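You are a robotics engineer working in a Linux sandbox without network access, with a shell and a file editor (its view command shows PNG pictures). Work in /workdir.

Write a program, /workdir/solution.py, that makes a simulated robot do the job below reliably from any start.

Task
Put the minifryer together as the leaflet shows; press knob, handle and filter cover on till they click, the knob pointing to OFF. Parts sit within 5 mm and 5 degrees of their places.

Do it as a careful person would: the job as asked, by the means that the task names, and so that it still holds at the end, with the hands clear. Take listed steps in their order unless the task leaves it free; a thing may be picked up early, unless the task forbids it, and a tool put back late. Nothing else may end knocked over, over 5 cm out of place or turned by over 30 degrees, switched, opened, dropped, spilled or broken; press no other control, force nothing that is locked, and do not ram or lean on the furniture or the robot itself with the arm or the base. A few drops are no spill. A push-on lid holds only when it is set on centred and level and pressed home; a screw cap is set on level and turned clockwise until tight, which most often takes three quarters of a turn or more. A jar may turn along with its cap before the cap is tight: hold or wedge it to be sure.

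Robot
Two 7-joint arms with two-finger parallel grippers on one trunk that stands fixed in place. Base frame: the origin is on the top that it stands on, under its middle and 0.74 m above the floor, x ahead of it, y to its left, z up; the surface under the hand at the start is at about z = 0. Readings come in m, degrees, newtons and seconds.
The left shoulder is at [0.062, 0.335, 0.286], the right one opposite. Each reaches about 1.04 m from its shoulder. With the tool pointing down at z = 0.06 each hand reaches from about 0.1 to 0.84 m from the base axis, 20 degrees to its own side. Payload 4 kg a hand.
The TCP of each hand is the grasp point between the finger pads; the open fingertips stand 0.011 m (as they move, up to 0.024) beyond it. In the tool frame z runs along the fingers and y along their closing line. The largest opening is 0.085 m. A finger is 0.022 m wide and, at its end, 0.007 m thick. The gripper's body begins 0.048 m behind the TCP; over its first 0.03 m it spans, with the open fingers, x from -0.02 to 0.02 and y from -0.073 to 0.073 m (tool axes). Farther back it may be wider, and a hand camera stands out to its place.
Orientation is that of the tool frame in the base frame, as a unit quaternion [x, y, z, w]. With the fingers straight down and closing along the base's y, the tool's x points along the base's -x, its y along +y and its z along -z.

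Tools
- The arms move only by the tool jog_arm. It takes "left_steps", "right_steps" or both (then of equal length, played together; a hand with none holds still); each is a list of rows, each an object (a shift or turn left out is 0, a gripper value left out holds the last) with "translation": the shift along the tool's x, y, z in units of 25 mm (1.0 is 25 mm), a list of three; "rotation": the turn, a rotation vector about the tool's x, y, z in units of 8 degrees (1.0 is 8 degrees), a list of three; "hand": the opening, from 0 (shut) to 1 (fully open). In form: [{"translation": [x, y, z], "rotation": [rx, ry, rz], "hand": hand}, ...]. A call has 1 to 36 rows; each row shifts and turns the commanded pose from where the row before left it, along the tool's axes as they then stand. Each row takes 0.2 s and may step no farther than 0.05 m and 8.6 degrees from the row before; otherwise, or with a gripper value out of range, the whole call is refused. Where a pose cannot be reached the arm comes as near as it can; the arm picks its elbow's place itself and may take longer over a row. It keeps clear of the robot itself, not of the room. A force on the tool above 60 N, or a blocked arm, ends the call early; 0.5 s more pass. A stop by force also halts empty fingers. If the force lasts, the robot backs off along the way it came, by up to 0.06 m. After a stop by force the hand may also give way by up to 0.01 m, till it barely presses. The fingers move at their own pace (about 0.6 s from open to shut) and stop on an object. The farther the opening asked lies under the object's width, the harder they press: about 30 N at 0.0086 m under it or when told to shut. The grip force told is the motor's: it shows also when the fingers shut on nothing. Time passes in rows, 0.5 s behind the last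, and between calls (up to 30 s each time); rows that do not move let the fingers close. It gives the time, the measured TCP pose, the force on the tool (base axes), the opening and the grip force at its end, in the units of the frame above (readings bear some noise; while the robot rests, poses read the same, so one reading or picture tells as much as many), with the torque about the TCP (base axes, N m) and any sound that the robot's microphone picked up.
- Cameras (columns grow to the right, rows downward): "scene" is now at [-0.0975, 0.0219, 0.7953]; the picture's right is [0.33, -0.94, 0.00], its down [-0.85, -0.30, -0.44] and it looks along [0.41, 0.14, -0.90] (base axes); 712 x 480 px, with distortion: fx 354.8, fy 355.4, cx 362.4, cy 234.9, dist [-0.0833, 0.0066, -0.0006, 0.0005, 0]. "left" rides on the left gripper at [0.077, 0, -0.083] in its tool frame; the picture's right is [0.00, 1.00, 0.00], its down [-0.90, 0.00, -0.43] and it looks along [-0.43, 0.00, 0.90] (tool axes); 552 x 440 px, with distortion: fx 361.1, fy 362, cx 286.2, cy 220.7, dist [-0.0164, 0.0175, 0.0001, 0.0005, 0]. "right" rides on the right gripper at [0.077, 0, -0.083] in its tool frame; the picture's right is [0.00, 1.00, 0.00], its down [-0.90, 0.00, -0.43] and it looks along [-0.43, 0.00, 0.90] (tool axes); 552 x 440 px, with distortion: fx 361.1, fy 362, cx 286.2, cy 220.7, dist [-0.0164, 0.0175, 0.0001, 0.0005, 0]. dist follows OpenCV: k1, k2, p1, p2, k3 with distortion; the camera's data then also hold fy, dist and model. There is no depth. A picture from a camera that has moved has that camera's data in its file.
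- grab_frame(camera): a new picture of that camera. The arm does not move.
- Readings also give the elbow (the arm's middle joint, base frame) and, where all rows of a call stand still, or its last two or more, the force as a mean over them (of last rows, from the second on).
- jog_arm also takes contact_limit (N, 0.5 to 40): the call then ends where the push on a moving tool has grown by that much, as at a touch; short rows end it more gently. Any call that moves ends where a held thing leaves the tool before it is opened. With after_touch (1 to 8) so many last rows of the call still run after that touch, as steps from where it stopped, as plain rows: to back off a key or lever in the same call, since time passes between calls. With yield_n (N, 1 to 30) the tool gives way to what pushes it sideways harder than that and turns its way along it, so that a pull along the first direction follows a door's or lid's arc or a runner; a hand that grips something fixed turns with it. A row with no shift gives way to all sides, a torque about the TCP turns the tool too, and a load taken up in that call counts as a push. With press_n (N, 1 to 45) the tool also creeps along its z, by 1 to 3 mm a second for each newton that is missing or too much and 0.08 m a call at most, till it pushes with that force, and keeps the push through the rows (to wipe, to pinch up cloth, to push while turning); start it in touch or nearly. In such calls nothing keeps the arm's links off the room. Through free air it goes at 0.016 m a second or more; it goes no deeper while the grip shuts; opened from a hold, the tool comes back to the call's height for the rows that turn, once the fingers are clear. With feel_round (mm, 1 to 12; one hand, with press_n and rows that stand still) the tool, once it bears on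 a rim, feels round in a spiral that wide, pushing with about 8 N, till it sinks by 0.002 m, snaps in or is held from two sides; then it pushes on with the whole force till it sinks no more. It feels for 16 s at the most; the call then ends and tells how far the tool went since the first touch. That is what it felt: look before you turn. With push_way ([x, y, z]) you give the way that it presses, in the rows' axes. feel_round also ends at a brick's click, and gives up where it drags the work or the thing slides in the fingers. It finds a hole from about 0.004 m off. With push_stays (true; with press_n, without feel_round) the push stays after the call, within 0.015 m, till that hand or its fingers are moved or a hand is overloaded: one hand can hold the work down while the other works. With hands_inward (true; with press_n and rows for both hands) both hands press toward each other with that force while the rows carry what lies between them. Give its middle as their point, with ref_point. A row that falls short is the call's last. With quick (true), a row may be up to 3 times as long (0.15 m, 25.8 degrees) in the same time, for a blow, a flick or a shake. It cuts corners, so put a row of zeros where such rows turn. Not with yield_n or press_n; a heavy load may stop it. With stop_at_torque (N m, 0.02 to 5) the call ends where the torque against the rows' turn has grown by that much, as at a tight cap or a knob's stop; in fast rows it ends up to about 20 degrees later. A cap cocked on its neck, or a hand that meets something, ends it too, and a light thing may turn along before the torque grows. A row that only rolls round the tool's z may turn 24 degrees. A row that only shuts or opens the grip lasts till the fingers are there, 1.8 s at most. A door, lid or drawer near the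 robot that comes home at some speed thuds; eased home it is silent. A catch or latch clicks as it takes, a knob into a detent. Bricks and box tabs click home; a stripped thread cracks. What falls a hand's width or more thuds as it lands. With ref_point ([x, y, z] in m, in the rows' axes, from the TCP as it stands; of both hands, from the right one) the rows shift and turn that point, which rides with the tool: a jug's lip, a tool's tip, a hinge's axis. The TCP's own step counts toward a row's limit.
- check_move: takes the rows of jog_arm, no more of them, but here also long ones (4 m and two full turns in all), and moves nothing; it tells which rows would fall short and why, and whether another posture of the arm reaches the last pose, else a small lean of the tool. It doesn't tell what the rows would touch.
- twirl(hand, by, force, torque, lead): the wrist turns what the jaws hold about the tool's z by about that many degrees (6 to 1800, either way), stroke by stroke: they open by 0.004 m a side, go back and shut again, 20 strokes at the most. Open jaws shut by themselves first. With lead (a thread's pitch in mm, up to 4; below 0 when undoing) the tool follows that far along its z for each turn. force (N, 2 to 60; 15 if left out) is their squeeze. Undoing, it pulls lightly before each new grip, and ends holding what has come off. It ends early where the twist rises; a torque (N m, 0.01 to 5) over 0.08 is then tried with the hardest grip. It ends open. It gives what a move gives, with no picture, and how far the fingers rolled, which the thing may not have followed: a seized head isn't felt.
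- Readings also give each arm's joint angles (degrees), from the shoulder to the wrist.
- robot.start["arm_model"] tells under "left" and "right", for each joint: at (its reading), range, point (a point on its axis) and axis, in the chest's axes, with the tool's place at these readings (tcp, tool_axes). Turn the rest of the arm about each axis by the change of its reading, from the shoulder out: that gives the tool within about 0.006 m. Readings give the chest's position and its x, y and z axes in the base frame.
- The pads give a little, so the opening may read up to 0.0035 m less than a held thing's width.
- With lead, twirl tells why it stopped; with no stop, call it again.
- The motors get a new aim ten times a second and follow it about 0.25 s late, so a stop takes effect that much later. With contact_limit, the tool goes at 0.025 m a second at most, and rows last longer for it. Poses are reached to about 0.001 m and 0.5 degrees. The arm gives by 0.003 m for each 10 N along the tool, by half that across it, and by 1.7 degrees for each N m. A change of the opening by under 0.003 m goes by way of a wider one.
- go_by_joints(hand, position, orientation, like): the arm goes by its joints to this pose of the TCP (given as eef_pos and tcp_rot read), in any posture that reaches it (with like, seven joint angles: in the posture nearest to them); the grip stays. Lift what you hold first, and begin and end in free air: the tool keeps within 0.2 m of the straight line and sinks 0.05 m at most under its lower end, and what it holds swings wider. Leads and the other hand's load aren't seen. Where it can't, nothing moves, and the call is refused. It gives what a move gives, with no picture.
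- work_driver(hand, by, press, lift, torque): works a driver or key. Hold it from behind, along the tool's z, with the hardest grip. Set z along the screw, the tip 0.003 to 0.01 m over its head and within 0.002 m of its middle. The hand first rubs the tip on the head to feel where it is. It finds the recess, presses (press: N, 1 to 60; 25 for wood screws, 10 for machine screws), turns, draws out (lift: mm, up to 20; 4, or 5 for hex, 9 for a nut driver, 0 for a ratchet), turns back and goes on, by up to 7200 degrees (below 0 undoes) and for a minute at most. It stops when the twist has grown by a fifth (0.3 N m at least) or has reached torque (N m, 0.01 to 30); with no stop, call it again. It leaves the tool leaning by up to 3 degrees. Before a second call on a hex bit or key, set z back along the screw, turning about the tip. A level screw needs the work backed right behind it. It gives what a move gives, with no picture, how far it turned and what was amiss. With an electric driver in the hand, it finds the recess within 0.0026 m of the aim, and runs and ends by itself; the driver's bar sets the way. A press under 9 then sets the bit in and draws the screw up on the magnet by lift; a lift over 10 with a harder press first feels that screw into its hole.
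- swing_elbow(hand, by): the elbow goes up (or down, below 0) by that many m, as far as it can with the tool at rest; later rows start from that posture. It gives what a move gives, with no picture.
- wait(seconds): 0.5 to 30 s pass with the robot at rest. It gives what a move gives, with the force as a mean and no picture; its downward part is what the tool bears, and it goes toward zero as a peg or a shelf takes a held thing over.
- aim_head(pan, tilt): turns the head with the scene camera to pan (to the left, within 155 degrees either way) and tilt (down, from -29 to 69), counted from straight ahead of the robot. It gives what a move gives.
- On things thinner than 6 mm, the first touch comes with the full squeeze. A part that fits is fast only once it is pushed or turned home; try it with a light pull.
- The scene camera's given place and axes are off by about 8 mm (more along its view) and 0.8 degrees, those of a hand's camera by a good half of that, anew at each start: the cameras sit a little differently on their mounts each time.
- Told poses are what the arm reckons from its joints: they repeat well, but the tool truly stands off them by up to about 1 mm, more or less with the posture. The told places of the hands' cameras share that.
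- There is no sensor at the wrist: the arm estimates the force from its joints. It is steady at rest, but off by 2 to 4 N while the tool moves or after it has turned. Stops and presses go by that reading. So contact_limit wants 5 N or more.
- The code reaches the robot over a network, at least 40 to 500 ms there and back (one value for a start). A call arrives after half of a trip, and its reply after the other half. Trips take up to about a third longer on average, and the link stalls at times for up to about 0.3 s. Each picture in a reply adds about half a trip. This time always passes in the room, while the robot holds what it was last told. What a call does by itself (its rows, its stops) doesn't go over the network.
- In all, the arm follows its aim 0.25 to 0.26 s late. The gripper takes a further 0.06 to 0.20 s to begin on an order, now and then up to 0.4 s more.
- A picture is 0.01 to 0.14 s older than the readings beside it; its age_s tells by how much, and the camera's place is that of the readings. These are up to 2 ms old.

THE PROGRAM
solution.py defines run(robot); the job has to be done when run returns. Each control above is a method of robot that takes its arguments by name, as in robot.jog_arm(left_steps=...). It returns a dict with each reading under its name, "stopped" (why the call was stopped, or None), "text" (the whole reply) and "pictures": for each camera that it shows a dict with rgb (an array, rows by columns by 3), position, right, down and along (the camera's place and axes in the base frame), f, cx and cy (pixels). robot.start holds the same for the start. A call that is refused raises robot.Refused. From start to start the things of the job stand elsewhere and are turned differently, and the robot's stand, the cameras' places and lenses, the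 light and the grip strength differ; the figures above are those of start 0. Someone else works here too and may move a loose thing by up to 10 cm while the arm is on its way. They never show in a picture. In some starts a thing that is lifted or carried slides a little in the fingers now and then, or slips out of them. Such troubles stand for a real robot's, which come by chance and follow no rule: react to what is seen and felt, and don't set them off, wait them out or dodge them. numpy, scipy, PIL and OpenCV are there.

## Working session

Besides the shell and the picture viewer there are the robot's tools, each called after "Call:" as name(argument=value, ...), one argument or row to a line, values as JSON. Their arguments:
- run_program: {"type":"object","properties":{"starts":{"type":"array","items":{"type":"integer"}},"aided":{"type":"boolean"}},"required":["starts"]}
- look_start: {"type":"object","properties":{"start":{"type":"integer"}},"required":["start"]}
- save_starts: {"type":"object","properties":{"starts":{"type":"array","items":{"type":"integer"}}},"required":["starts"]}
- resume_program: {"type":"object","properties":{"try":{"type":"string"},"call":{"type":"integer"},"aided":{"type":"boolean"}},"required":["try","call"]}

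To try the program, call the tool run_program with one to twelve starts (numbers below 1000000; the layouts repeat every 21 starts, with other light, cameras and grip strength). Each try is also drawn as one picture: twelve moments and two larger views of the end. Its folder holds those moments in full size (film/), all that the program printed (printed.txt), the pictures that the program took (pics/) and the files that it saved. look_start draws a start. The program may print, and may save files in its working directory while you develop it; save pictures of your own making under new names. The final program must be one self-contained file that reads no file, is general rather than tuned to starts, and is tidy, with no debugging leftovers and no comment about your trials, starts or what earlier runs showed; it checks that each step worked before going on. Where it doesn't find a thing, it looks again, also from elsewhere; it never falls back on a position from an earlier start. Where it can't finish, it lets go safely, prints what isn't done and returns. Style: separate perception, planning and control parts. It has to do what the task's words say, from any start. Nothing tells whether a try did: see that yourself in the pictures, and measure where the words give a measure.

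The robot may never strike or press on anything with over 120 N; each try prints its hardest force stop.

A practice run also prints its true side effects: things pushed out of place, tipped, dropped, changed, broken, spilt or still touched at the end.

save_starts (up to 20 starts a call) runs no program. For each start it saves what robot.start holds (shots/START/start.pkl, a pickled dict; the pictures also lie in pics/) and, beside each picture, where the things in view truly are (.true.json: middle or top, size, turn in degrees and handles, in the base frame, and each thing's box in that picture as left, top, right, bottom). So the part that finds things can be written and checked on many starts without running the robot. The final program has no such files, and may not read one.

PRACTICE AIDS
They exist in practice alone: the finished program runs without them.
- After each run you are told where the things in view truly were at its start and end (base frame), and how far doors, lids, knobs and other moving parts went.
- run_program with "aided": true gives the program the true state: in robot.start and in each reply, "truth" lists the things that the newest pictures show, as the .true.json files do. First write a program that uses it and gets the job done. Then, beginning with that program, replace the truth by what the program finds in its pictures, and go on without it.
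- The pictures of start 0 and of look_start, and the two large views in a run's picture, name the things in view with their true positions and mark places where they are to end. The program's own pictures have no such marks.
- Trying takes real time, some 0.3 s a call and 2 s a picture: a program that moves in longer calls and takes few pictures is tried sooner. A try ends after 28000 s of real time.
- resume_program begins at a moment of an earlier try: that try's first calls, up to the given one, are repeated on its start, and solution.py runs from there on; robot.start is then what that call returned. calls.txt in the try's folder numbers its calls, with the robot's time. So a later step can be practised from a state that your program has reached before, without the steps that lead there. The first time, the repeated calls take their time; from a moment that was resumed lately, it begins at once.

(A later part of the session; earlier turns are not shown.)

```bash
cd /workdir && sed -n 640,1180p solution.py
```

```text
        self.slopes = [cv2.Scharr(self.colours, -1, *order, scale=1 / 32) for order in ((1, 0), (0, 1))]
        self.grain = max(0.25, float(np.median(np.abs(self.slopes[0][..., 0]))))
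        self.correct(np.eye(4))

    def correct(self, mount_error):
        """Takes the camera's true seat into account and masks out the hand's own fingers."""
        self.pose = self.told @ mount_error
        fingers = self.silhouette(gripper_boxes(self.opening)[:FINGER_BOXES], self.tool)
        self.free = cv2.erode(255 - fingers, np.ones((7, 7), np.uint8), borderValue=0)

    def unmasked(self):
        """This view with nothing masked out, and the fingers as a (shape, pose) pair that may hide things."""
        view, fingers = copy(self), Shape(0)
        view.free = cv2.erode(np.full_like(self.free, 255), np.ones((7, 7), np.uint8), borderValue=0)
        for corners in gripper_boxes(self.opening + 3 * MM)[:FINGER_BOXES]:
            fingers.box(*corners.T / MM)
        return view, (fingers, self.tool)

    def silhouette(self, boxes, frame):
        mask = np.zeros(self.rgb.shape[:2], np.uint8)
        for pixels, depth in zip(*self.project(apply(frame, box_corners(boxes)))):
            if depth.min() > 0.005:
                cv2.fillConvexPoly(mask, cv2.convexHull(np.round(pixels).astype(np.int32)), 255)
        return mask

    @cached_property
    def red(self):
        """A mask of the pixels on or beside something red."""
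        red, green, blue = cv2.split(cv2.GaussianBlur(self.rgb.astype(np.float32), (0, 0), 1))
        mask = np.minimum(red - 2 * green + blue, red - blue) > 0.18 * (red + 30)
        return cv2.dilate(np.uint8(255 * mask), None, iterations=2)

    @cached_property
    def edges(self):
        """The pixels on edges, their rays, the rays one pixel on along each edge, and their qualities."""
        strongest = np.argmax(self.slopes[0] ** 2 + self.slopes[1] ** 2, axis=2)[..., None]
        dx, dy = (np.take_along_axis(slope, strongest, axis=2)[..., 0] for slope in self.slopes)
        floor = 2 * self.grain + 0.01 * self.colours[..., 0]
        rows, columns = np.nonzero(cv2.Canny(*(np.int16(100 * d / floor) for d in (dx, dy)), 60, 120, L2gradient=True))
        pixels, along = np.c_[columns, rows], np.c_[dy[rows, columns], -dx[rows, columns]]
        quality = dot(along, along) / (dot(along, along) + floor[rows, columns] ** 2)
        return pixels, self.rays(pixels), self.rays(pixels + unit(along)), quality

    def project(self, points):
        """The pixels and depths of points given in the base frame."""
        local = (points - self.pose[:3, 3]) @ self.pose[:3, :3]
        flat = local[..., :2] / np.maximum(local[..., 2:], 1e-3)
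        x, y = flat[..., 0], flat[..., 1]
        k1, k2, p1, p2, _ = self.distortion
        r2 = np.minimum(x * x + y * y, 2.0)
        radial = 1 + k1 * r2 + k2 * r2 * r2
        near = r2 < 2.0
        bent = np.stack([x * radial + near * (2 * p1 * x * y + p2 * (r2 + 2 * x * x)),
                         y * radial + near * (2 * p2 * x * y + p1 * (r2 + 2 * y * y))], axis=-1)
        return bent * self.focal + self.centre, local[..., 2]

    def rays(self, pixels):
        """The directions of pixels in the camera's frame."""
        lens = np.array([[self.focal[0], 0, self.centre[0]], [0, self.focal[1], self.centre[1]], [0, 0, 1]])
        flat = cv2.undistortPoints(np.array(pixels, float).reshape(-1, 1, 2), lens, self.distortion)[:, 0]
        return np.c_[flat, np.ones(len(flat))]

    def sees(self, points):
        pixels, depth = self.project(points)
        return (sample(self.free, pixels) == 255) & (depth > 0.02)


def sample(image, pixels):
    """The image's values at an array of pixels; zero outside it."""
    grid = np.clip(pixels, -9, 30000).astype(np.float32)
    if grid.size == 0:
        return np.zeros(pixels.shape[:-1] + image.shape[2:], image.dtype)
    values = cv2.remap(image, grid if grid.ndim == 3 else grid[None], None, cv2.INTER_LINEAR)
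    return values.reshape(pixels.shape[:-1] + image.shape[2:])


class Trace:
    """The edges that a shape at a given pose should show in one view.

    others lists the (shape, pose) pairs that may hide it.
    """

    def __init__(self, view, shape, frame, others=()):
        self.view = view
        eye = apply(inverse(frame), view.pose[:3, 3])
        points, outward, look, shows = shape.contours(eye)
        index = np.flatnonzero(shows)
        hidden = rays_blocked(eye, points[index], shape.boxes) & shape.opaque
        hidden &= shape.edges["owner"][index, None] != np.arange(len(shape.boxes))
        index = index[~hidden.any(axis=1)]
        self.unhidden = len(index)
        index = index[view.sees(apply(frame, points[index]))]
        for other, place in others:
            into = inverse(place) @ frame
            ends = apply(into, eye), apply(into, points[index])
            halo = span(other.halo)[:, None]
            if rays_blocked(*ends, other.bounds[None] + halo).any():
                index = index[~rays_blocked(*ends, other.boxes[other.opaque] + halo).any(axis=1)]
        self.index, self.points, self.look = index, points[index], look[index]
        kind = shape.edges["kind"][index]
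        self.glossy = np.where((kind == OUTLINE) & (self.look == DARK), 0.4, 0.0)  # black may outshine its ground
        self.weight = np.where(kind == WIRE, 0.25, 1.0)  # highlights blur a wire's edges
        self.pixels = view.project(apply(frame, self.points))[0]
        moved = view.project(apply(frame, self.points[:, None] + 1e-5 * np.eye(3)))[0]
        flow = (moved - self.pixels[:, None]) / 1e-5
        along = np.einsum("nij,ni->nj", flow, shape.edges["tangent"][index])
        self.normals = unit(along[:, ::-1] * (1, -1))
        self.normals[dot(np.einsum("nij,ni->nj", flow, outward[index]), self.normals) < 0] *= -1
        push = np.einsum("nij,nj->ni", flow, self.normals)
        self.jacobian = np.c_[push, np.cross(self.points, push)]
        self.slack = np.hypot(0.95, 0.4 * MM * np.linalg.norm(push, axis=1))  # pixels

    def search(self, reach, keep=4):
        """The offsets (pixels) and qualities (0 to 1) of the best matching edges across each sample."""
        offsets = np.arange(-reach - 1, reach + 2, 1.0)
        pixels = self.pixels[:, None] + offsets[:, None] * self.normals[:, None]
        slope_x, slope_y = (sample(slope, pixels) for slope in self.view.slopes)
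        nx, ny = self.normals.T[:, :, None, None]
        across, along = slope_x * nx + slope_y * ny, slope_y * nx - slope_x * ny
        look = self.look[:, None]
        strength = np.choose(look, [np.linalg.norm(across, axis=2), across[..., 0], -across[..., 0],
                                    -across[..., 1], across[..., 1]])
        strength = np.maximum(strength, -self.glossy[:, None] * strength)
        skew = np.choose(look, [np.linalg.norm(along, axis=2)] + 2 * [along[..., 0]] + 2 * [along[..., 1]])
        before, peak, after = strength[:, :-2], strength[:, 1:-1], strength[:, 2:]
        valid = (peak > before) & (peak >= after) & (peak > 2.5 * self.view.grain)
        valid &= (np.abs(skew[:, 1:-1]) < 0.6 * peak) & (sample(self.view.free, pixels[:, 1:-1]) == 255)
        valid &= (look != RED) | (sample(self.view.red, pixels[:, 1:-1]) > 0)
        light = sample(self.view.colours, pixels)[..., 0]
        profile = np.log(np.maximum(strength, 0.1))
        bend = np.minimum(np.diff(profile, 2), -0.15)
        profile += BLOOM * np.log(light + 14)
        place = offsets[1:-1] + np.clip(0.5 * (profile[:, :-2] - profile[:, 2:]) / bend, -1.5, 1.5)
        peak = np.where(valid, peak, 0)
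        floor = 2 * self.view.grain + 0.01 * light[:, 1:-1]
        quality = peak ** 2 / (peak ** 2 + floor ** 2) * np.sqrt(peak / (peak.max(axis=1, keepdims=True) + 1e-6))
        best = np.argsort(-quality, axis=1)[:, :keep]
        return np.take_along_axis(place, best, axis=1), np.take_along_axis(quality, best, axis=1)


def match(places, qualities, expected, blur):
    """For each sample, the likeliest edge offset near the expected one, and the trust in it."""
    weights = qualities * np.exp(-0.5 * ((places - expected[:, None]) / blur) ** 2)
    total = weights.sum(axis=1)
    return dot(weights, places) / (total + 1e-9), total / (total + 0.15)


@dataclass
class Fit:
    frame: np.ndarray
    score: float  # the share of the expected edges that were found
    cover: float  # how much of the shape was in sight, counted in whole views

    @property
    def evidence(self):
        return self.score * min(1.0, self.cover / 0.6)

    @property
    def proof(self):
        """The score, as far as two views bear it out."""
        return self.score * min(1.0, self.cover / 1.7)


WIDE = ((16, 6.0), (10, 3.0), (5, 1.5), (3, 0.9), (3, 0.7))  # search reach and tolerance, in pixels
CLOSE = WIDE[1:]
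FINE = WIDE[2:]


def prior(shifts, turns, about=np.eye(4)):
    """The stiffness that lets a pose be off by so many mm along, and degrees round, the axes of about."""
    axes = about[:3, :3].T
    carry = np.block([[axes, np.cross(about[:3, 3], axes)], [np.zeros((3, 3)), axes]])
    carry /= np.r_[np.multiply(shifts, MM), np.radians(turns)][:, None]
    return carry.T @ carry


def upright_prior(across, height, tilt, yaw):
    return prior((across, across, height), (tilt, tilt, yaw))


def traces_of(shape, frame, views, others):
    some = apply(frame, shape.edges["point"][::5])
    traces = [Trace(view, shape, frame, others) for view in views if view.sees(some).any()]
    return [trace for trace in traces if len(trace.index)]


def judge(shape, frame, views, others=()):
    found, whole = [], 1
    for trace in traces_of(shape, frame, views, others):
        places, qualities = trace.search(3)
        found.extend((qualities * np.exp(-0.5 * (places / trace.slack[:, None]) ** 2)).max(axis=1))
        whole = max(whole, trace.unhidden)
    return Fit(frame, float(np.sum(found)) / (len(found) + 5), len(found) / whole)


def fit_edges(shape, guess, views, stiffness, others=(), schedule=CLOSE):
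    """Moves a shape from the guess till its edges lie on those of the views."""
    frame = guess
    for reach, blur in schedule:
        traces = traces_of(shape, frame, views, others)
        if not traces:
            break
        jacobian = np.concatenate([trace.jacobian for trace in traces])
        weight = np.concatenate([trace.weight for trace in traces]) / max(blur, 1.0) ** 2
        places, qualities = (np.concatenate(found) for found in zip(*(trace.search(reach) for trace in traces)))
        away, step = step_between(guess, frame), np.zeros(6)
        for tolerance in blur * np.linspace(1.3, 0.9, 6):
            offsets, trust = match(places, qualities, jacobian @ step, tolerance)
            weighted = jacobian.T * trust * weight
            step = np.linalg.solve(weighted @ jacobian + stiffness, weighted @ offsets - stiffness @ away)
        frame = frame @ nudge(step)
    return judge(shape, frame, views, others)


def best_of(fits):
    return max(fits, key=lambda fit: fit.evidence, default=Fit(np.eye(4), 0, 0))


def best_fit(shape, guesses, *arguments):
    return best_of(fit_edges(shape, guess, *arguments) for guess in guesses)


MOUNT_PRIOR = upright_prior(6, 6, 0.7, 0.7)
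ARM_PRIOR = upright_prior(0.35, 0.35, 0.03, 0.03)  # how far the told pose of a single picture is off


def calibrate(views, things, mounts, schedule=CLOSE):
    """Fits the cameras' mount errors and the poses of things, given as (shape, pose, prior), to the views.

    Returns the new poses and mount errors.
    """
    hands = list(mounts)
    priors = [MOUNT_PRIOR] * len(hands) + [ARM_PRIOR] * len(views) + [thing[2] for thing in things]
    stiffness = block_diag(*priors)
    state = np.zeros((len(priors), 6))
    mount_errors, view_errors, steps = np.split(state, [len(hands), len(hands) + len(views)])
    mount_errors[:] = list(mounts.values())
    for reach, blur in schedule:
        placed = [(shape, frame @ nudge(step)) for (shape, frame, _), step in zip(things, steps)]
        terms = []
        for v, view in enumerate(views):
            hand = hands.index(view.hand)
            view.correct(nudge(mount_errors[hand] + view_errors[v]))
            for t, (shape, frame) in enumerate(placed):
                trace = Trace(view, shape, frame, placed[:t] + placed[t + 1:])
                if len(trace.index) >= 10:
                    local = inverse(view.pose) @ frame
                    push = trace.jacobian[:, :3] @ local[:3, :3].T
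                    camera = -np.c_[push, np.cross(apply(local, trace.points), push)]
                    blocks = np.array([hand, len(hands) + v, len(hands) + len(views) + t])
                    columns = (6 * blocks[:, None] + np.arange(6)).ravel()
                    terms.append((columns, np.c_[camera, camera, trace.jacobian], trace.weight, trace.search(reach)))
        change = np.zeros(state.size)
        for tolerance in blur * np.linspace(1.3, 0.9, 6):
            normal, pull = stiffness.copy(), -stiffness @ state.ravel()
            for columns, jacobian, weight, found in terms:
                offsets, trust = match(*found, jacobian @ change[columns], tolerance)
                weighted = jacobian.T * trust * weight / max(blur, 1.0) ** 2
                normal[np.ix_(columns, columns)] += weighted @ jacobian
                pull[columns] += weighted @ offsets
            change = np.linalg.solve(normal, pull)
        state += change.reshape(-1, 6)
    for view, error in zip(views, view_errors):
        view.correct(nudge(mount_errors[hands.index(view.hand)] + error))
    return [frame @ nudge(step) for (_, frame, _), step in zip(things, steps)], dict(zip(hands, mount_errors))


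TABLE = np.array([[-0.03, -0.8, 0.004], [0.72, 0.85, 0.004]])  # two corners of the area where things are looked for
BINS = 12  # edge directions told apart


def edge_map(view, keep, height, corner, size, cell):
    """For each direction, a plan of where the view shows such an edge, taken to lie at this height."""
    _, *rays, quality = (values[keep] for values in view.edges)
    eye, rays = view.pose[:3, 3], [ray @ view.pose[:3, :3].T for ray in rays]
    here, ahead = (eye[:2] + ray[:, :2] * (height - eye[2]) / np.minimum(ray[:, 2:], -1e-3) for ray in rays)
    cells = np.round((here - corner) / cell).astype(int)
    inside = np.all((cells >= 0) & (cells < size), axis=1)
    direction = np.arctan2(*(ahead - here)[inside].T[::-1]) / np.pi * BINS
    maps = np.zeros((BINS, *size), np.uint8)
    for rounding in (np.floor, np.ceil):
        maps[(rounding(direction).astype(int) % BINS, *cells[inside].T)] = 100 * quality[inside]
    maps = np.array([cv2.dilate(layer, None) for layer in maps])
    maps = np.array([np.maximum(layer, cv2.dilate(layer, None) // 2) for layer in maps], np.int16)
    clutter = maps.sum(axis=0, dtype=np.int16) // BINS
    return np.concatenate([maps - clutter, [np.minimum(clutter, 60) - 40]])


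def propose(shape, view, others, rest, floor, count=3):
    """The poses, resting so on that floor, at which the shape's upper edges agree best with one view."""
    cell = 2 * MM if shape.small else 4 * MM
    resting, outline, directions = shape.top_view(rest)
    points, ground = np.concatenate([outline, apply(resting, shape.mesh)]), floor[0, 2]
    heights = np.round(points[:, 2] / (2 * cell)) * 2 * cell + ground
    pad = int(np.linalg.norm(points[:, :2], axis=1).max() / cell) + 2
    grid = np.stack(np.meshgrid(*(np.arange(*ends, 0.02) for ends in floor.T[:2]), [heights.mean()]), -1).reshape(-1, 3)
    seen = grid[view.sees(grid) & (np.linalg.norm(grid - view.pose[:3, 3], axis=1) < 0.8), :2]
    if not len(seen):
        return []
    covered = 255 - view.free
    for other, place in others:
        tops = apply(place, box_corners(other.boxes))[..., 2].max(axis=1)
        covered |= view.silhouette(other.boxes[tops > ground + 3 * MM], place)
    covered = cv2.dilate(covered, None, iterations=2)
    if np.mean(shape.edges["look"] == RED) > 0.5:
        covered |= ~view.red
    keep = covered.T[tuple(view.edges[0].T)] == 0
    corner = seen.min(axis=0) - 0.02
    rows, columns = size = ((np.ptp(seen, axis=0) + 0.04) / cell).astype(int)
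    maps = {z: edge_map(view, keep, z, corner - pad * cell, size + 2 * pad, cell) for z in set(heights)}
    best, best_yaw = np.zeros(size, np.int16), np.zeros(size, np.float32)
    for yaw in np.linspace(0, 360, 3 * pad + 8, endpoint=False):
        offsets = np.round(apply(turn(Z, yaw), points)[:, :2] / cell).astype(int) + pad
        layers = list(np.round((directions + yaw) / 180 * BINS).astype(int) % BINS) + [BINS] * len(shape.mesh)
        total = np.zeros(size, np.int16)
        for (x, y), layer, z in zip(offsets, layers, heights):
            total += maps[z][layer, x:x + rows, y:y + columns]
        best_yaw[total > best] = yaw
        best = np.maximum(best, total)
    found = []
    for _ in range(count):
        x, y = np.unravel_index(best.argmax(), size)
        frame = shift(*(corner + cell * np.array([x, y])), ground) @ turn(Z, best_yaw[x, y]) @ resting
        found.append(Fit(frame, best[x, y] / 100 / len(outline), 1))
        best[max(x - 8, 0):x + 9, max(y - 8, 0):y + 9] = 0
    return found


def candidates(shape, views, others, stiffness, rest=(0, 0), floor=TABLE):
    """Fits of the shape, resting about so on that floor, wherever the views suggest it."""
    proposals = [fit for view in views for fit in propose(shape, view, others, rest, floor)]
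    proposals.sort(key=lambda fit: -fit.score)
    return [fit_edges(shape, proposal.frame, views, stiffness, others) for proposal in proposals[:10]]


def find(shape, views, others, stiffness=upright_prior(4, 4, 5, 5)):
    """The best fit of a shape that stands on the table."""
    return best_of(candidates(shape, views, others, stiffness))


def orient(shape, frame, views, others, step, roll=0):
    """The best fit among the shape's turns round its middle, which may look much alike."""
    middle = shift(*shape.bounds.mean(axis=0))
    guesses = [frame @ middle @ turn(Y, roll) @ turn(Z, yaw) @ inverse(middle) for yaw in range(0, 360, step)]
    return best_fit(shape, guesses, views, upright_prior(3, 3, 5, 10), others)


AROUND = np.array([(0, 0), (4, 4), (-4, 4), (-4, -4), (4, -4)])  # first guesses, in mm from where a thing should be


def nearest_twin(part, frame, like):
    return min((frame @ turn(Z, twin) for twin in part.twins), key=lambda twin: gap(twin, like)[1])


class Scene:
    """Where things stand, as far as the pictures have told."""

    def __init__(self, shoulders):
        self.stand = stand_shape(list(shoulders.values()))
        self.mounts = {side: np.zeros(6) for side in shoulders}
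        self.places = {}
        self.fryer = [HOUSING]  # the parts that are together
        self.boards = []
        self.bounds = np.zeros((2, 3))  # of all the places where parts were seen

    def others(self, *parts):
        things = [(other.shape, place) for other, place in self.places.items() if other not in parts]
        return things + [(self.stand, np.eye(4))]

    def seat(self, part):
        """Where the part belongs, given where its host stands."""
        return level(self.places[part.host] @ part.seat)

    def home(self, part):
        """Where the part belongs, given where the housing stands."""
        return level(self.places[HOUSING]) if part is HOUSING else self.home(part.host) @ part.seat

    def misfit(self, part, seat):
        """The step from the seat to where the part is."""
        return step_between(seat, nearest_twin(part, self.places[part], seat))

    def seated(self, part):
        limits = np.r_[np.array([10, 10, 3]) * MM, np.radians([3.5, 3.5, 10])]
        return np.all(np.abs(self.misfit(part, self.seat(part))) < limits)

    def astray(self, part):
        """How far the middle of a seated part is from its home, with a degree counted as a millimetre."""
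        misfit, middle = self.misfit(part, self.home(part)), part.shape.bounds.mean(axis=0)
        return max(np.linalg.norm((apply(nudge(misfit), middle) - middle)[:2]), abs(np.degrees(misfit[5])) * MM)

    def overhung(self, part, place):
        """Whether a part that lies there would be under the handle, or nearly, when its own turn comes."""
        shadow = HANDLE.shape.bounds[None] + np.outer((-1, 1), Z)
        return part in AFTER_HANDLE and separation(shadow, self.home(HANDLE), part.shape.boxes, place) < 0.045

    def buried(self, part, frame):
        """Whether a small part would lie inside something else there. A large one may have pushed that away."""
        gaps = [separation(part.shape.boxes, frame, shape.boxes, place) for shape, place in self.others(part)]
        return part.shape.small and min(gaps) < -6 * MM

    def support(self, part, frame, margin=0.0):
        """The height of the surface under a part, or None if the part lies across the edge of a board."""
        footprint = part.shape.bounds[None] + np.outer((-1, 1), (margin, margin, 0.05))
        for board, place in self.boards:
            if separation(footprint, level(frame), board.boxes, place) < 0:
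                overhang = np.abs(extent(footprint, inverse(place) @ level(frame))) - board.bounds[1]
                return BOARD_THICKNESS if overhang[:, :2].max() < 0 else None
        return 0.0

    def settled(self, part, frame):
        """The pose at which a part seen at frame can rest, and the prior that keeps it resting."""
        height = self.support(part, frame, -1 * MM)
        if height is None or abs(frame[2, 3] - height) > 4 * MM or tilt_of(frame) > 15:
            return frame, upright_prior(5, 5, 5, 5)
        x, y, _ = apply(frame, part.shape.bounds[1] * Z)  # the top is seen best
        return shift(x, y, height) @ turn(Z, yaw_of(frame)), upright_prior(5, 0.3, 0.05, 5)

    def survey(self, views):
        """Calibrates the hands' cameras, and finds the parts and the boards that they may lie on."""
        self.places, self.boards = {}, []
        for part in PLAINEST_FIRST[:3]:
            others = self.others()
            fits = [orient(part.shape, find(part.shape, [view], others).frame, [view], others, 90) for view in views]
            fit = max(fits, key=lambda fit: fit.score * fit.cover)
            if fit.evidence > part.threshold:
                self.places[part] = fit.frame
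        marks = [(part.shape, place, upright_prior(10, 10, 5, 5)) for part, place in self.places.items()]
        _, self.mounts = calibrate(views, marks, self.mounts, WIDE[:1] + WIDE)
        self.places = {}
        for part in PLAINEST_FIRST:
            self.locate(part, views)
        for board in board_shape(330), board_shape(300):
            fit = find(board, views, self.others() + self.boards, upright_prior(4, 4, 0.1, 3))
            if fit.evidence > 0.58:
                self.boards.append((board, shift(z=-fit.frame[2, 3]) @ level(fit.frame)))
        marks = [(part.shape, *self.settled(part, place)) for part, place in self.places.items()]
        places, self.mounts = calibrate(views, marks, self.mounts, FINE)
        self.places = dict(zip(self.places, places))

    def locate(self, part, views):
        """Looks for a part that stands on the table."""
        others = self.others(part)
        fit = orient(part.shape, find(part.shape, views, others).frame, views, others, part.lookalike)
        if fit.evidence > part.threshold:
            self.accept(part, fit, views)

    def find_fallen(self, part, views):
        """Fits of a part that may lie anyhow and anywhere, the best first."""
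        others, seat = self.others(part), self.seat(part)
        floors = [TABLE] + [apply(place, other.floor * Z) + np.outer((-0.09, 0.09), X + Y)
                            for other, place in self.places.items() if other.floor]
        fits = [fit for rest in ((0, 0), *part.rests) for floor in floors
                for fit in candidates(part.shape, views, others, upright_prior(5, 5, 12, 12), rest, floor)
                if not self.buried(part, fit.frame)]
        guesses = [seat @ shift(x * MM, y * MM, z) for x, y in AROUND for z in (0, part.entry)]
        fits.append(best_fit(part.shape, guesses, views, upright_prior(4, 4, 5, 5), others))
        fits.sort(key=lambda fit: -fit.proof)
        turned = [orient(part.shape, fit.frame, views, others, part.lookalike, roll)
                  for fit in fits[:2] for roll in (range(0, 360, 45) if part.rests else (0,))]
        fits += [fit for fit in turned if not self.buried(part, fit.frame)]
        return sorted(fits, key=lambda fit: -(fit.proof > part.threshold) - fit.evidence - 0.01 * fit.frame[2, 2])

    def accept(self, part, fit, views):
        """Enters a part that was found."""
        if self.boards:
            guess, stiffness = self.settled(part, fit.frame)
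            resting = fit_edges(part.shape, guess, views, stiffness, self.others(part))
            fit = resting if resting.score > fit.score - 0.06 else fit
        self.places[part] = fit.frame
        low, high = extent(part.shape.boxes, fit.frame)
        self.bounds = np.minimum(self.bounds[0], low), np.maximum(self.bounds[1], high)

    def track(self, part, views, across=1.5, yaw=3):
        """Refines the place of a part, which may be off by so many mm and degrees; tells whether it is there."""
        place = self.places[part]
        stiffness = upright_prior(across, across / 4, 0.2 + tilt_of(place) / 4, yaw)
        fit = fit_edges(part.shape, place, views, stiffness, self.others(part))
        if fit.cover < 0.1:
            return True
        if fit.score < 0.85 * part.threshold:
            return False
        self.places[part] = fit.frame
        return True

    def body(self, parts):
        """The shape of parts that move as one, in the frame of the first."""
        frame = self.places[parts[0]]
        return merge([(part.shape, nearest_twin(part, self.places[part], frame)) for part in parts], frame)

    def put(self, parts, frame):
        first = self.places[parts[0]]
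        self.places.update({part: frame @ nudge(step_between(first, self.places[part])) for part in parts})

    def track_fryer(self, views, follow=True):
        """Follows the parts that are together as one body; tells whether they are about where they were."""
        whole, frame, others = self.body(self.fryer), self.places[HOUSING], self.others(*self.fryer)
        fit = fit_edges(whole, frame, views, upright_prior(1, 0.2, 0.02, 0.5), others, FINE)
        if fit.cover < 0.2:
            return True
        guesses = [frame @ shift(x * MM, y * MM) for x, y in AROUND[:1 if fit.score > 0.55 else None] * 2]
        moved = best_fit(whole, guesses, views, upright_prior(4, 0.2, 0.02, 2), others)
        fit = moved if moved.score > fit.score + 0.06 / min(fit.cover, 1) else fit
        if follow and fit.score > 0.33:
            self.put(self.fryer, fit.frame)
        return fit.score > 0.33

    def track_housing(self, views):
        """Corrects the place of the housing alone, where parts that shifted in it have drawn the fryer's fit along."""
        place, others = self.places[HOUSING], self.others(HOUSING)
        fit = fit_edges(HOUSING.shape, place, views, upright_prior(1.5, 0.2, 0.02, 0.5), others)
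        if fit.cover > 0.15 and fit.score > max(judge(HOUSING.shape, place, views, others).score + 0.15, 0.65):
            self.places[HOUSING] = fit.frame

    def locate_fryer(self, views):
        """Looks for the parts that are together anywhere in the views; tells whether they were found."""
        whole, others = self.body(self.fryer), self.others(*self.fryer)
        fit = orient(whole, find(whole, views, others, upright_prior(4, 4, 1, 4)).frame, views, others, 90)
        if fit.evidence > 0.4:
            guess, stiffness = self.settled(HOUSING, fit.frame)
            self.put(self.fryer, fit_edges(whole, guess, views, stiffness, others).frame)
        return fit.evidence > 0.4

    def track_seated(self, parts, views):
        """Sees where parts that move as one have come to lie near their seat; tells whether they were seen."""
        whole, left, others = self.body(parts), self.places[parts[0]], self.others(*parts)
        seat = nearest_twin(parts[0], self.seat(parts[0]), left)
        guesses = [seat @ shift(x * MM, y * MM) for x, y in AROUND] + [seat @ turn(Z, yaw) for yaw in (-5, 5)]
        fit = best_fit(whole, guesses, views, upright_prior(3, 0.3, 0.1, 2), others)
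        askew = best_fit(whole, [left, fit.frame, seat @ shift(z=7 * MM)], views, upright_prior(4, 6, 6, 4), others)
        fit = askew if askew.score > fit.score + 0.06 else fit
        self.put(parts, fit.frame)
        return fit.score > 0.7 * parts[0].threshold

    def inspect(self, part, views):
        """Sees how a part sits that has just been put on the fryer; tells whether both were seen."""
        parts = [part]
        if part is HANDLE:
            parts.insert(0, BASKET)
            self.places[BASKET] = level(self.places[HANDLE]) @ inverse(HANDLE.seat)
        for _ in range(2):
            seen = self.track_fryer(views)
```

```bash
cd /workdir && sed -n 1180,1660p solution.py
```

```text
            seen = self.track_fryer(views)
            if parts[0].host is not HOUSING:
                self.track(part.host, views)
            seen &= self.track_seated(parts, views)
        self.track_housing(views)
        return seen

    def track_held(self, part, held, view):
        """The pose in the tool frame of a part in the fingers, which was last at held; None if it is not seen."""
        pads = shift(z=fingertip(view.opening) - 8 * MM)
        view, fingers = view.unmasked()
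        others, about = self.others(part) + [fingers], inverse(held) @ pads
        best = fit_edges(part.shape, view.tool @ held, [view], prior((1, 1, 0.3), (0.7, 1, 1), about), others, FINE)
        slides = [(0, 0, 0)]
        if best.score < part.threshold:
            slides = itertools.product((0, -7, 7), (0, 7), (0, -10, 10))
        for x, z, swing in slides:
            guess = view.tool @ pads @ shift(x * MM, 0, z * MM) @ turn(Y, swing) @ inverse(about)
            fit = fit_edges(part.shape, guess, [view], prior((4, 1.5, 4), (3, 6, 3), about), others, WIDE)
            fit.score -= 0.03 + 2 * gap(fit.frame, view.tool @ held)[0]  # the longer a slide, the rarer
            best = max(best, fit, key=lambda fit: fit.score)
        if best.score < 0.6 * part.threshold:
            return None
        self.places[part] = best.frame
        return inverse(view.tool) @ best.frame


# ======================================================================
# Planning
# ======================================================================

class Arm:
    """The kinematics of one arm, with its elbow kept upright over the line from shoulder to wrist."""

    def __init__(self, model, chest):
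        self.limits = np.array(model["range"])
        frame, points, axes = chest, [], []
        for point, axis, angle in zip(np.array(model["point"]), unit(np.array(model["axis"])), model["at"]):
            points.append(apply(frame, point))
            axes.append(frame[:3, :3] @ axis)
            frame = frame @ shift(*point) @ turn(axis, -angle) @ shift(*-point)
        # With all joints at zero the arm stands straight up, and its axes lie along z and y by turns.
        self.upright = frame @ pose(Rotation.from_matrix(np.array(model["tool_axes"]).T).as_matrix(), model["tcp"])
        self.signs = np.sign(np.sum(axes, axis=1))
        self.shoulder = np.r_[points[0][:2], points[1][2]]
        self.upper, self.fore = points[3][2] - points[1][2], points[5][2] - points[3][2]
        self.offset = points[5][1] - self.shoulder[1]
        self.wrist_in_tool = np.append(apply(inverse(self.upright), points[5]), 1)

    def reach(self, tools):
        """From the shoulder to the wrist."""
        return tools[..., :3, :] @ self.wrist_in_tool - self.shoulder

    def tool(self, joints):
        """The tool pose at these joint angles."""
        swing, pitch, _, elbow, *wrist = joints * self.signs
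        frame = shift(*self.shoulder) @ turn(Z, swing) @ turn(Y, pitch) @ shift(0, self.offset, self.upper)
        frame = frame @ turn(Y, elbow) @ shift(z=self.fore) @ turn(Z, wrist[0]) @ turn(Y, wrist[1]) @ turn(Z, wrist[2])
        return frame @ pose(self.upright[:3, :3]) @ shift(*-self.wrist_in_tool[:3])

    def solve(self, tools):
        """For tool poses: the joint angles, and their margins (degrees; below 0 if out of reach)."""
        tools = np.array(tools)
        x, y, z = self.reach(tools).T
        out = np.sqrt(np.maximum(x * x + y * y - self.offset ** 2, 1e-6))
        cosine = (out * out + z * z - self.upper ** 2 - self.fore ** 2) / (2 * self.upper * self.fore)
        elbow = np.arccos(np.clip(cosine, -1, 1))
        swing = np.arctan2(y, x) - np.arctan2(self.offset, out)
        pitch = np.arctan2(out, z) - np.arctan2(self.fore * np.sin(elbow), self.upper + self.fore * np.cos(elbow))
        forearm = Rotation.from_euler("ZY", np.c_[swing, pitch + elbow])
        wrist = forearm.inv().as_matrix() @ tools[:, :3, :3] @ self.upright[:3, :3].T
        angles = np.c_[swing, pitch, 0 * swing, elbow, np.arctan2(wrist[:, 1, 2], wrist[:, 0, 2]),
                       np.arccos(np.clip(wrist[:, 2, 2], -1, 1)), np.arctan2(wrist[:, 2, 1], -wrist[:, 2, 0])]
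        angles = wrap(np.degrees(angles))
        joints = angles * self.signs
        room = np.minimum(joints - self.limits[:, 0], self.limits[:, 1] - joints)
        room[:, 3] = np.minimum(4 * room[:, 3], angles[:, 3] - 12)  # neither folded nor straight
        room[:, 5] = np.minimum(room[:, 5], angles[:, 5] - 5)
        return joints, room.min(axis=1)


TABLE_TOP = np.array([[[-1, -2, -0.1], [2, 2, -2 * MM]]])
PERCH_HEIGHT = 0.31  # from here an empty hand may travel by its joints
LOW_CARRY = 0.06  # the least height at which a part is carried
STAND_OFF = 0.07  # how far before a grip the hand stops to look
RELAY_COST = 4  # of laying a part down in between to take it anew
UNEVEN_COST = 6  # of laying it across the edge of a board


@dataclass
class Plan:
    """How one hand brings a part to a goal."""
    side: str
    grip: Grip
    goal: np.ndarray  # the part's pose at the end
    cost: float
    seats: bool  # whether the goal is the part's seat
    then: "Plan" = None  # what the other hand does with it, if the goal is in the air


def raised(frame, height):
    return shift(z=max(height - frame[2, 3], 0)) @ frame


class Planner:
    """Chooses the hand, the grip and the route for a part, given where the other things stand."""

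    def __init__(self, arms, part, scene, penalties):
        self.arms, self.part, self.scene, self.penalties = arms, part, scene, penalties
        self.things = [(shape.boxes, place) for shape, place in scene.others(part)]
        boards = [(shape.boxes, shift(z=-2 * MM) @ place) for shape, place in scene.boards]
        self.obstacles = self.things + boards + [(TABLE_TOP, np.eye(4))]
        self.extents = np.array([extent(*obstacle) for obstacle in self.obstacles])
        self.unknown = self.beyond(*scene.bounds)
        self.clear_height = max(extent(*thing)[1][2] for thing in self.things[:-1]) + 0.022

    @staticmethod
    def beyond(low, high):
        """Boxes for the space beside and behind the parts, where walls or the leaning leaflet may be."""
        room = Shape(1)
        room.box(span(2000), (max(470, high[1] / MM + 70), 2000), span(2000))
        room.box(span(2000), (min(-470, low[1] / MM - 120), -2000), span(2000))
        for x, z in ((540, 60), (580, 120), (620, 180), (660, 240), (700, 280), (740, 2000)):
            room.box((x, 2000), span(2000), (-2000, z))
        return room.boxes

    def clearance(self, boxes, frames):
        """How near the boxes come to anything at these poses, up to 0.05 m."""
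        corners = np.concatenate([extent(boxes, frame) for frame in frames])
        gaps = np.maximum(self.extents[:, 0] - corners.max(axis=0), corners.min(axis=0) - self.extents[:, 1])
        near = itertools.compress(self.obstacles, gaps.max(axis=1) < 0.05)
        return min([separation(boxes, frame, *obstacle) for obstacle in near for frame in frames] + [0.05])

    def trespass(self, boxes, frames):
        return max(0, -min(separation(boxes, frame, self.unknown, np.eye(4)) for frame in frames))

    def room_over(self, point):
        """How far an upright line over the point is from anything."""
        line = np.array([[point, point + 0.29 * Z]])
        return min(separation(line, np.eye(4), *thing) for thing in self.things + [(self.unknown, np.eye(4))])

    def overhead(self, tool):
        """The pose above this one at which an empty hand is clear of everything."""
        return raised(tool, self.clear_height + 0.03)

    def column(self, tool):
        """Poses on the way straight up from this one."""
        return [raised(tool, z) for z in np.linspace(tool[2, 3], self.overhead(tool)[2, 3], 8)[1:]]

    def way_out(self, tool, grip):
        """The cost of lifting the part from this tool pose, and the pose from which it goes straight up."""
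        for cost, back in ((0, 0), (0.5, STAND_OFF)):
            tools = self.column(tool @ shift(z=-back))
            if min(self.clearance(gripper_boxes(grip.width), tools),
                   self.clearance(self.part.shape.boxes, tools @ inverse(grip.hold))) > 4 * MM:
                return cost, tool @ shift(z=-back)
        return 8, tool

    def perch(self, side, tool):
        """A pose high above this one and well within the arm's reach."""
        reach = self.arms[side].reach(tool) * (1, 1, 0)
        return raised(shift(*unit(reach) * min(0.58 - np.linalg.norm(reach), 0)) @ tool, PERCH_HEIGHT)

    def vantages(self, side, tool, point):
        """Two poses high in the air, and as near the tool's as may be, from which the hand's camera sees the point."""
        arm, hand, down = self.arms[side], gripper_boxes(FULL_OPENING), turn(Y, 180)
        eye, sight = (down @ CAMERA_MOUNT)[:3, [3, 2]].T
        height = PERCH_HEIGHT + 0.03 - point[2]
        aside = shift(sight[0] / sight[2] * (height + eye[2]) - eye[0], 0, height) @ down
        for lean in (0, 10, 20, 30):
            tipped = shift(*point) @ turn(unit(np.cross(point - arm.shoulder, Z)), lean)
            poses = [raised(tipped @ turn(Z, yaw) @ aside, PERCH_HEIGHT) for yaw in range(0, 360, 20)]
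            joints, margins = arm.solve(poses + [tool])
            good = [i for i, at in enumerate(poses)
                    if margins[i] > 10 and not self.trespass(hand, [at]) and self.clearance(hand, [at]) > 0.04]
            pairs = [(a, b) for a in good for b in good if 50 < gap(poses[a], poses[b])[1] < 90]
            if pairs:
                best = min(pairs, key=lambda pair: np.abs(np.diff(joints[[-1, *pair]], axis=0)).sum())
                return [poses[i] for i in best]
        return []

    def lifted(self, tool, hold):
        """The pose above this one at which the hand and the part in it are clear of everything."""
        lowest = min(extent(self.part.shape.boxes, tool @ inverse(hold))[0][2], extent(gripper_boxes(0), tool)[0][2])
        return shift(z=max(self.clear_height - lowest, 0)) @ tool

    def lowered(self, side, tools, hold):
        """A way at the clear height, brought as low as the things near it allow if the part could roll away."""
        if not self.part.rolls:
            return tools
        hand, load = gripper_boxes(FULL_OPENING), self.part.shape.bounds[None] + np.outer((-0.06, 0.06), X + Y)
        dense = [a @ nudge(step_between(a, b) * i / 3) for a, b in zip(tools, tools[1:]) for i in range(3)] + tools[-1:]

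        def free(tool):
            room = min(separation(load, level(tool @ inverse(hold)), *thing) for thing in self.things[:-1])
            return room > 0.02 and self.clearance(hand, [tool]) > 0.02

        depths = np.arange(self.clear_height - LOW_CARRY, 0, -0.01)
        sinks = [next((sink for sink in depths if free(shift(z=-sink) @ tool)), 0) for tool in dense]
        low = [shift(z=-min(sinks[max(i - 1, 0):i + 2])) @ tool for i, tool in enumerate(dense)]
        return low if self.strain(side, low[:1] + low) < np.inf else tools

    def sweeps(self, side, start, end, hold):
        """Ways from one tool pose to another that swing round the shoulder and keep the part level."""
        arm = self.arms[side]
        joints = arm.solve([start, end])[0]
        first, last = (np.array([np.hypot(x, y), np.arctan2(y, x), z]) for x, y, z in
                       (tool[:3, 3] - arm.shoulder for tool in (start, end)))
        places = [tool @ inverse(hold) for tool in (start, end)]
        tilts = [step_between(level(place), place) for place in places]
        spin = np.diff(joints * arm.signs, axis=0)[0] @ (1, 0, 0, 0, -0.6, 0, -1)
        spin += wrap(yaw_of(places[1]) - yaw_of(places[0]) - spin)
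        middle = np.array([0.35, -0.4 * np.sign(arm.shoulder[1]), max(first[2], last[2])])
        for stops in ([], [(middle, 0), (middle, 1)], [(middle, 0.2), (middle, 0.8)], [(middle, 0.5)]):
            knots = np.array([np.r_[polar, share] for polar, share in [(first, 0), *stops, (last, 1)]])
            tools = [start]
            for a, b in zip(knots, knots[1:]):
                count = int(np.abs((b - a) / (0.08, 0.17, 0.08, 20 / (abs(spin) + 1))).max()) + 1
                for radius, azimuth, z, share in np.linspace(a, b, count + 1)[1:]:
                    tilt = tilts[1] + (tilts[0] - tilts[1]) * max(1 - len(tools) / 4, 0)
                    axes = (turn(Z, yaw_of(places[0]) + share * spin) @ nudge(tilt) @ hold)[:3, :3]
                    tools.append(pose(axes, arm.shoulder + (radius * np.cos(azimuth), radius * np.sin(azimuth), z)))
            yield tools[:-1] + [end]

    def swing(self, side, start, end, hold):
        """The way from one tool pose to another on which the joints turn evenly, however the part tips."""
        first, last = self.arms[side].solve([start, end])[0]
        postures = np.linspace(first, last, int(np.abs(last - first).max() / 12) + 2)
        return [self.lifted(self.arms[side].tool(joints), hold) for joints in postures]

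    def strain(self, side, tools):
        """The cost of following these tool poses, by how near the arm comes to its limits."""
        joints, margins = self.arms[side].solve(tools)
        if margins.min() < 3 or np.abs(np.diff(joints, axis=0)).max() > 100:
            return np.inf
        return max(0, 25 - margins.min()) ** 2 / 120

    def route(self, side, start, end, hold, width):
        """The cost and the tool poses of the best way to carry the part between two lifted poses."""
        hand, load, best = gripper_boxes(width), self.part.shape.boxes, (np.inf, None)
        least = np.clip(self.clearance(load, [start @ inverse(hold)]) - 1 * MM, -5 * MM, 12 * MM)
        for tools in self.sweeps(side, start, end, hold):
            cost = self.strain(side, tools) + 0.02 * len(tools)
            places = [tool @ inverse(hold) for tool in tools]
            cost += 100 * (self.trespass(hand, tools) + self.trespass(load, places) - self.trespass(load, places[:1]))
            if cost < best[0] and self.clearance(hand, tools) > 12 * MM and self.clearance(load, places) > least:
                best = cost, tools
        return best[0] + 500 * (12 * MM - least), best[1]

    def cost_at(self, side, tool, grip, short=0.0):
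        """The cost of bringing the open hand down to this pose, or to so far short of it, and away again."""
        tool = shift(z=short) @ tool
        near = tool @ shift(z=-STAND_OFF)
        way = [tool, tool @ shift(z=-STAND_OFF / 2), near, self.overhead(near), self.perch(side, near)]
        cost = self.strain(side, way)
        if cost == np.inf:
            return cost
        hand = gripper_boxes(min(grip.width + 2 * grip.play, FULL_OPENING))
        fingers = min(self.clearance(boxes[:TIP_BOXES], way[:1]) for boxes in (hand, gripper_boxes(grip.width)))
        body = min(self.clearance(hand[TIP_BOXES:], way[:3]), self.clearance(hand, self.column(near)))
        if fingers < 0 or body < 2 * MM:
            return np.inf
        return cost + 100 * self.trespass(hand, way) + 300 * max(12 * MM - body, 0) + 1000 * max(3 * MM - fingers, 0)

    def ways_to_take(self, place, grips):
        costs = {(side, grip): grip.cost + self.penalties[side, grip] + self.cost_at(side, place @ grip.take, grip)
                 for side, grip in grips}
        return {(side, grip): cost + self.way_out(place @ grip.take, grip)[0]
                for (side, grip), cost in costs.items() if cost < np.inf}

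    def ways_to_leave(self, goals, grips, seats):
        extras = [UNEVEN_COST * (not seats and self.scene.support(self.part, goal, 5 * MM) is None) for goal in goals]
        short = self.part.drop + 8 * MM
        plans = [Plan(side, grip, goal, extra + self.cost_at(side, goal @ grip.leave, grip, short), seats)
                 for side, grip in grips for goal, extra in zip(goals, extras)]
        return [plan for plan in plans if plan.cost < np.inf]

    def join(self, place, takes, leaves, limit):
        """The cheapest plan, under the limit, that joins a way to take the part with a way to leave it."""
        best = None
        options = [replace(plan, cost=plan.cost + takes.get((plan.side, plan.grip), np.inf)) for plan in leaves]
        for plan in sorted(options, key=lambda option: option.cost):
            if plan.cost >= limit - 0.2:
                break
            grip = plan.grip
            ends = (self.lifted(tool, grip.hold) for tool in (place @ grip.take, plan.goal @ grip.hold))
            plan.cost += self.route(plan.side, *ends, grip.hold, grip.width)[0]
            if plan.cost < limit:
                best, limit = plan, plan.cost
        return best

    @cached_property
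    def free_spots(self):
        """Poses on the table, with room round them, at which the part could be laid down; flat ones first."""
        bounds, spots = self.part.shape.bounds, []
        middle, radius = shift(*-bounds.mean(axis=0)[:2]), np.linalg.norm(np.ptp(bounds, axis=0)[:2]) / 2
        for x, y in itertools.product(np.arange(0.18, 0.47, 0.03), np.arange(-0.6, 0.61, 0.03)):
            free = self.room_over((x, y, 0.012))
            if free > radius:
                spots.append((min(free - radius, 0.07) - 0.1 * np.hypot(2 * (x - 0.36), y), x, y))
        poses, chosen = [], []
        for uneven, (_, *spot) in itertools.product((False, True), sorted(spots, reverse=True)):
            if len(chosen) < 4 and all(np.hypot(*np.subtract(spot, other)) > 0.12 - 0.07 * uneven for other in chosen):
                frames = [shift(*spot) @ turn(Z, yaw) @ middle for yaw in range(0, 360, 45)]
                heights = [self.scene.support(self.part, frame, 5 * MM) for frame in frames]
                good = [shift(z=BOARD_THICKNESS if z is None else z) @ frame for frame, z in zip(frames, heights)
                        if (uneven or z is not None) and not self.scene.overhung(self.part, frame)]
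                poses += good
                chosen += [spot] * bool(good)
        return poses

    def plan(self, place, seat):
        """The best plan that takes the part to its seat, or to a spot from which that is easy; else None."""
        grips = list(itertools.product(self.arms, self.part.grips))
        takes = self.ways_to_take(place, grips)
        seatings = self.ways_to_leave([seat @ turn(Z, twin) for twin in self.part.twins],
                                      [(side, grip) for side, grip in grips if grip.seats], True)
        best = self.join(place, takes, seatings, np.inf)
        easiest = sorted(takes, key=takes.get)[:6]
        for spot in self.free_spots if takes else ():
            limit = (best.cost if best else np.inf) - RELAY_COST
            if takes[easiest[0]] + 1 > limit:
                break
            again = self.ways_to_take(spot, {(plan.side, plan.grip) for plan in seatings})
            second = self.join(spot, again, seatings, limit - takes[easiest[0]])
            first = second and self.join(place, takes, self.ways_to_leave([spot], easiest, False), limit - second.cost)
            if first:
                best = replace(first, cost=first.cost + second.cost + RELAY_COST)
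        return best

    def plan_aside(self, place):
        """The best plan that lays the part down where there is room; else None."""
        takes = self.ways_to_take(place, itertools.product(self.arms, self.part.grips))
        leaves = self.ways_to_leave(self.free_spots, sorted(takes, key=takes.get)[:6], False)
        return self.join(place, takes, leaves, np.inf)

    def plan_slide(self, place, seat):
        """The best plan that grips a part on its host, to slide it to the middle of its seat; else None."""
        goal, plans = nearest_twin(self.part, seat, place), []
        for side, grip in itertools.product(self.arms, [grip for grip in self.part.grips if grip.seats]):
            cost = grip.cost + self.penalties[side, grip] + self.cost_at(side, place @ grip.leave, grip, 8 * MM)
            plans.append(Plan(side, replace(grip, take=grip.leave, hold=grip.leave), goal, cost, True))
        return min((plan for plan in plans if plan.cost < np.inf), key=lambda plan: plan.cost, default=None)


MEETING_POINTS = (0.38, 0, 0.42), (0.44, 0, 0.38)  # where one hand may pass a part to the other
PASSING_ROOM = 0.13  # how far a hand stands back before it takes a part over, or after it has let go
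NEAR_EDGE = 0.12  # no part is dragged nearer to the robot's side of the table


def makeshift_grips(part, place):
    """Grips for a part that lies anyhow: across those of its faces that stand about upright."""
    boxes, grips = part.shape.boxes, []
    ground = extent(boxes, place)[0][2]
    for (point, normal, width), side, lean in itertools.product(part.holds, (1, -1), range(-45, 46, 15)):
        across, width = side * place[:3, :3] @ normal, width * MM
        if abs(across[2]) > 0.5:
            continue
        along = unit(across * across[2] - Z)
        axes = pose(np.c_[np.cross(across, along), across, along], apply(place, np.multiply(point, MM))) @ turn(Y, lean)
        for depth in np.arange(12, -3, -2) * MM:
            tool = axes @ shift(z=depth - fingertip(width))
            if (extent(gripper_boxes(width), tool)[0][2] > ground + 2.5 * MM
                    and separation(gripper_boxes(width + 2 * Grip.play), tool, boxes, place) > 1 * MM):
                cost = (lean / 25) ** 2 + 8 * across[2] ** 2 + 60 * (12 * MM - depth)
                grips.append(Grip(*[inverse(place) @ tool] * 3, width, cost, seats=False))
                break
    return grips


def touches(part, place):
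    """Ways to set the shut fingertips on top of a part that lies anyhow, as grips of no width."""
    low, high = extent(part.shape.boxes, place)
    top = np.r_[(low + high)[:2] / 2, high[2]] / MM
    return [Grip(*[inverse(place) @ pinch(top, yaw, 0, lean)] * 3, 0, (lean / 25) ** 2, play=0, seats=False)
            for yaw in range(0, 360, 30) for lean in range(-45, 46, 15)]


class RightingPlanner(Planner):
    """Plans how a part that has fallen over, or lies in a tight spot, is stood upright where there is room."""

    def ways_to_stand(self, grips):
        """For each hand and grip that can stand the part upright, the cheapest plan."""
        slanted = [(side, grip) for side, grip in grips if grip.take[2, 2] < -0.6]
        plans = sorted(self.ways_to_leave(self.free_spots, slanted, False), key=lambda plan: -plan.cost)
        return {(plan.side, plan.grip): plan for plan in plans}

    def meeting(self, side, grip, then):
        """The cheapest plan that holds the part out for the other hand."""
        openings = (grip.width, then.grip.width), (grip.width, FULL_OPENING), (FULL_OPENING, then.grip.width)
        room = min(separation(gripper_boxes(a), grip.take, gripper_boxes(b), then.grip.take) for a, b in openings)
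        best = Plan(side, grip, np.eye(4), np.inf, False)
        if room < 4 * MM or grip.take[:3, 2] @ then.grip.take[:3, 2] > 0.1:
            return best
        across = unit(self.arms[then.side].shoulder - self.arms[side].shoulder)
        facing = Rotation.align_vectors([across], [grip.take[:3, 2] - then.grip.take[:3, 2]])[0].as_matrix()
        between = pose(facing) @ shift(*-(grip.take + then.grip.take)[:3, 3] / 2)
        for point, roll in itertools.product(MEETING_POINTS, range(0, 360, 30)):
            goal = shift(*point) @ turn(across, roll) @ between
            ways = [[goal @ one.take, goal @ one.take @ shift(z=-PASSING_ROOM)] for one in (grip, then.grip)]
            cost = self.strain(side, ways[0]) + self.strain(then.side, ways[1]) + 100 * max(0.015 - room, 0)
            if cost < best.cost and min(self.clearance(gripper_boxes(FULL_OPENING), ways[0] + ways[1]),
                                        self.clearance(self.part.shape.boxes, [goal])) > 0.04:
                best = Plan(side, grip, goal, cost, False, then)
        return best

    def plan_righting(self, place):
        """The best plan that stands the part upright, with one hand or else with both; None if there is none."""
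        takes = self.ways_to_take(place, itertools.product(self.arms, makeshift_grips(self.part, place)))
        plans = [replace(plan, cost=plan.cost + takes[key]) for key, plan in self.ways_to_stand(takes).items()]
        best = min(plans, key=lambda plan: plan.cost, default=None)
        standings = self.ways_to_stand(itertools.product(self.arms, makeshift_grips(self.part, np.eye(4))))
        pairs = [(takes[side, grip] + then.grip.cost + then.cost + RELAY_COST, side, grip, then)
                 for side, grip in takes for then in standings.values() if then.side != side]
        for cost, *pair in sorted(pairs, key=lambda pair: pair[0]):
            if best and cost > best.cost - 0.3:
                break
            plan = self.meeting(*pair)
            if plan.cost + cost < (best.cost if best else np.inf):
                best = replace(plan, cost=plan.cost + cost)
        return best

    def drag_goals(self, place):
        """Yields the places to which the part can slide with nothing in its way."""
        boxes = self.part.shape.boxes
        least = min(self.clearance(boxes, [place]), 0) - 2 * MM
        for heading in range(0, 360, 15):
            way = (self.scene.home(HOUSING) @ turn(Z, heading))[:3, 0]
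            for distance in np.r_[10:40:10, 40:200:20] * MM:
                goal = shift(*distance * way) @ place
                if self.clearance(boxes, [goal]) < least or goal[0, 3] < min(NEAR_EDGE, place[0, 3]):
                    break
                yield goal

    def plan_drag(self, place):
        """The best plan that drags the part from where no grip fits to where there is more room; else None."""
        starts = self.ways_to_take(place, itertools.product(self.arms, touches(self.part, place)))
        grips = list(itertools.product(self.arms, makeshift_grips(self.part, place)))

        def cost(goal):
            taking = min([self.cost_at(side, goal @ grip.take, grip) for side, grip in grips] + [15])
            room = self.room_over(apply(goal, self.part.shape.bounds.mean(axis=0)) + 0.04 * Z)
            return taking + 5 * gap(place, goal)[0] - 40 * min(room, 0.1)

        for goal in sorted(self.drag_goals(place), key=cost) if starts else ():
            for side, grip in sorted(starts, key=starts.get):
                if all(self.cost_at(side, at @ grip.take, grip) < np.inf for at in np.linspace(goal, place, 5)):
                    return Plan(side, grip, goal, starts[side, grip], False)
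        return None


# ======================================================================
# Control
# ======================================================================

MOST_ROWS = 36
FREE_PACE, CARRY_PACE, GENTLE_PACE, TOUCH_PACE = 0.04, 0.025, 0.01, 0.004  # metres a row
TOUCH = 8  # newtons


class Setback(Exception):
    """Something did not go as planned; the step may be tried again."""


class Moved(Setback):
    """A thing is no longer where it was seen."""


class DeadEnd(Exception):
    """The job cannot be finished."""


class Hand:
    """One arm with its gripper and its camera."""

    def __init__(self, robot, side):
        self.robot, self.side, self.reply = robot, side, robot.start
        chest = pose(np.array(robot.start["chest axes"]).T, robot.start["chest position"])
        self.arm = Arm(robot.start["arm_model"][side], chest)
        self.bias = np.zeros(3)  # from the told place of the tool to the one that its camera is told by
        self.mount_error = np.eye(4)  # of its camera
```

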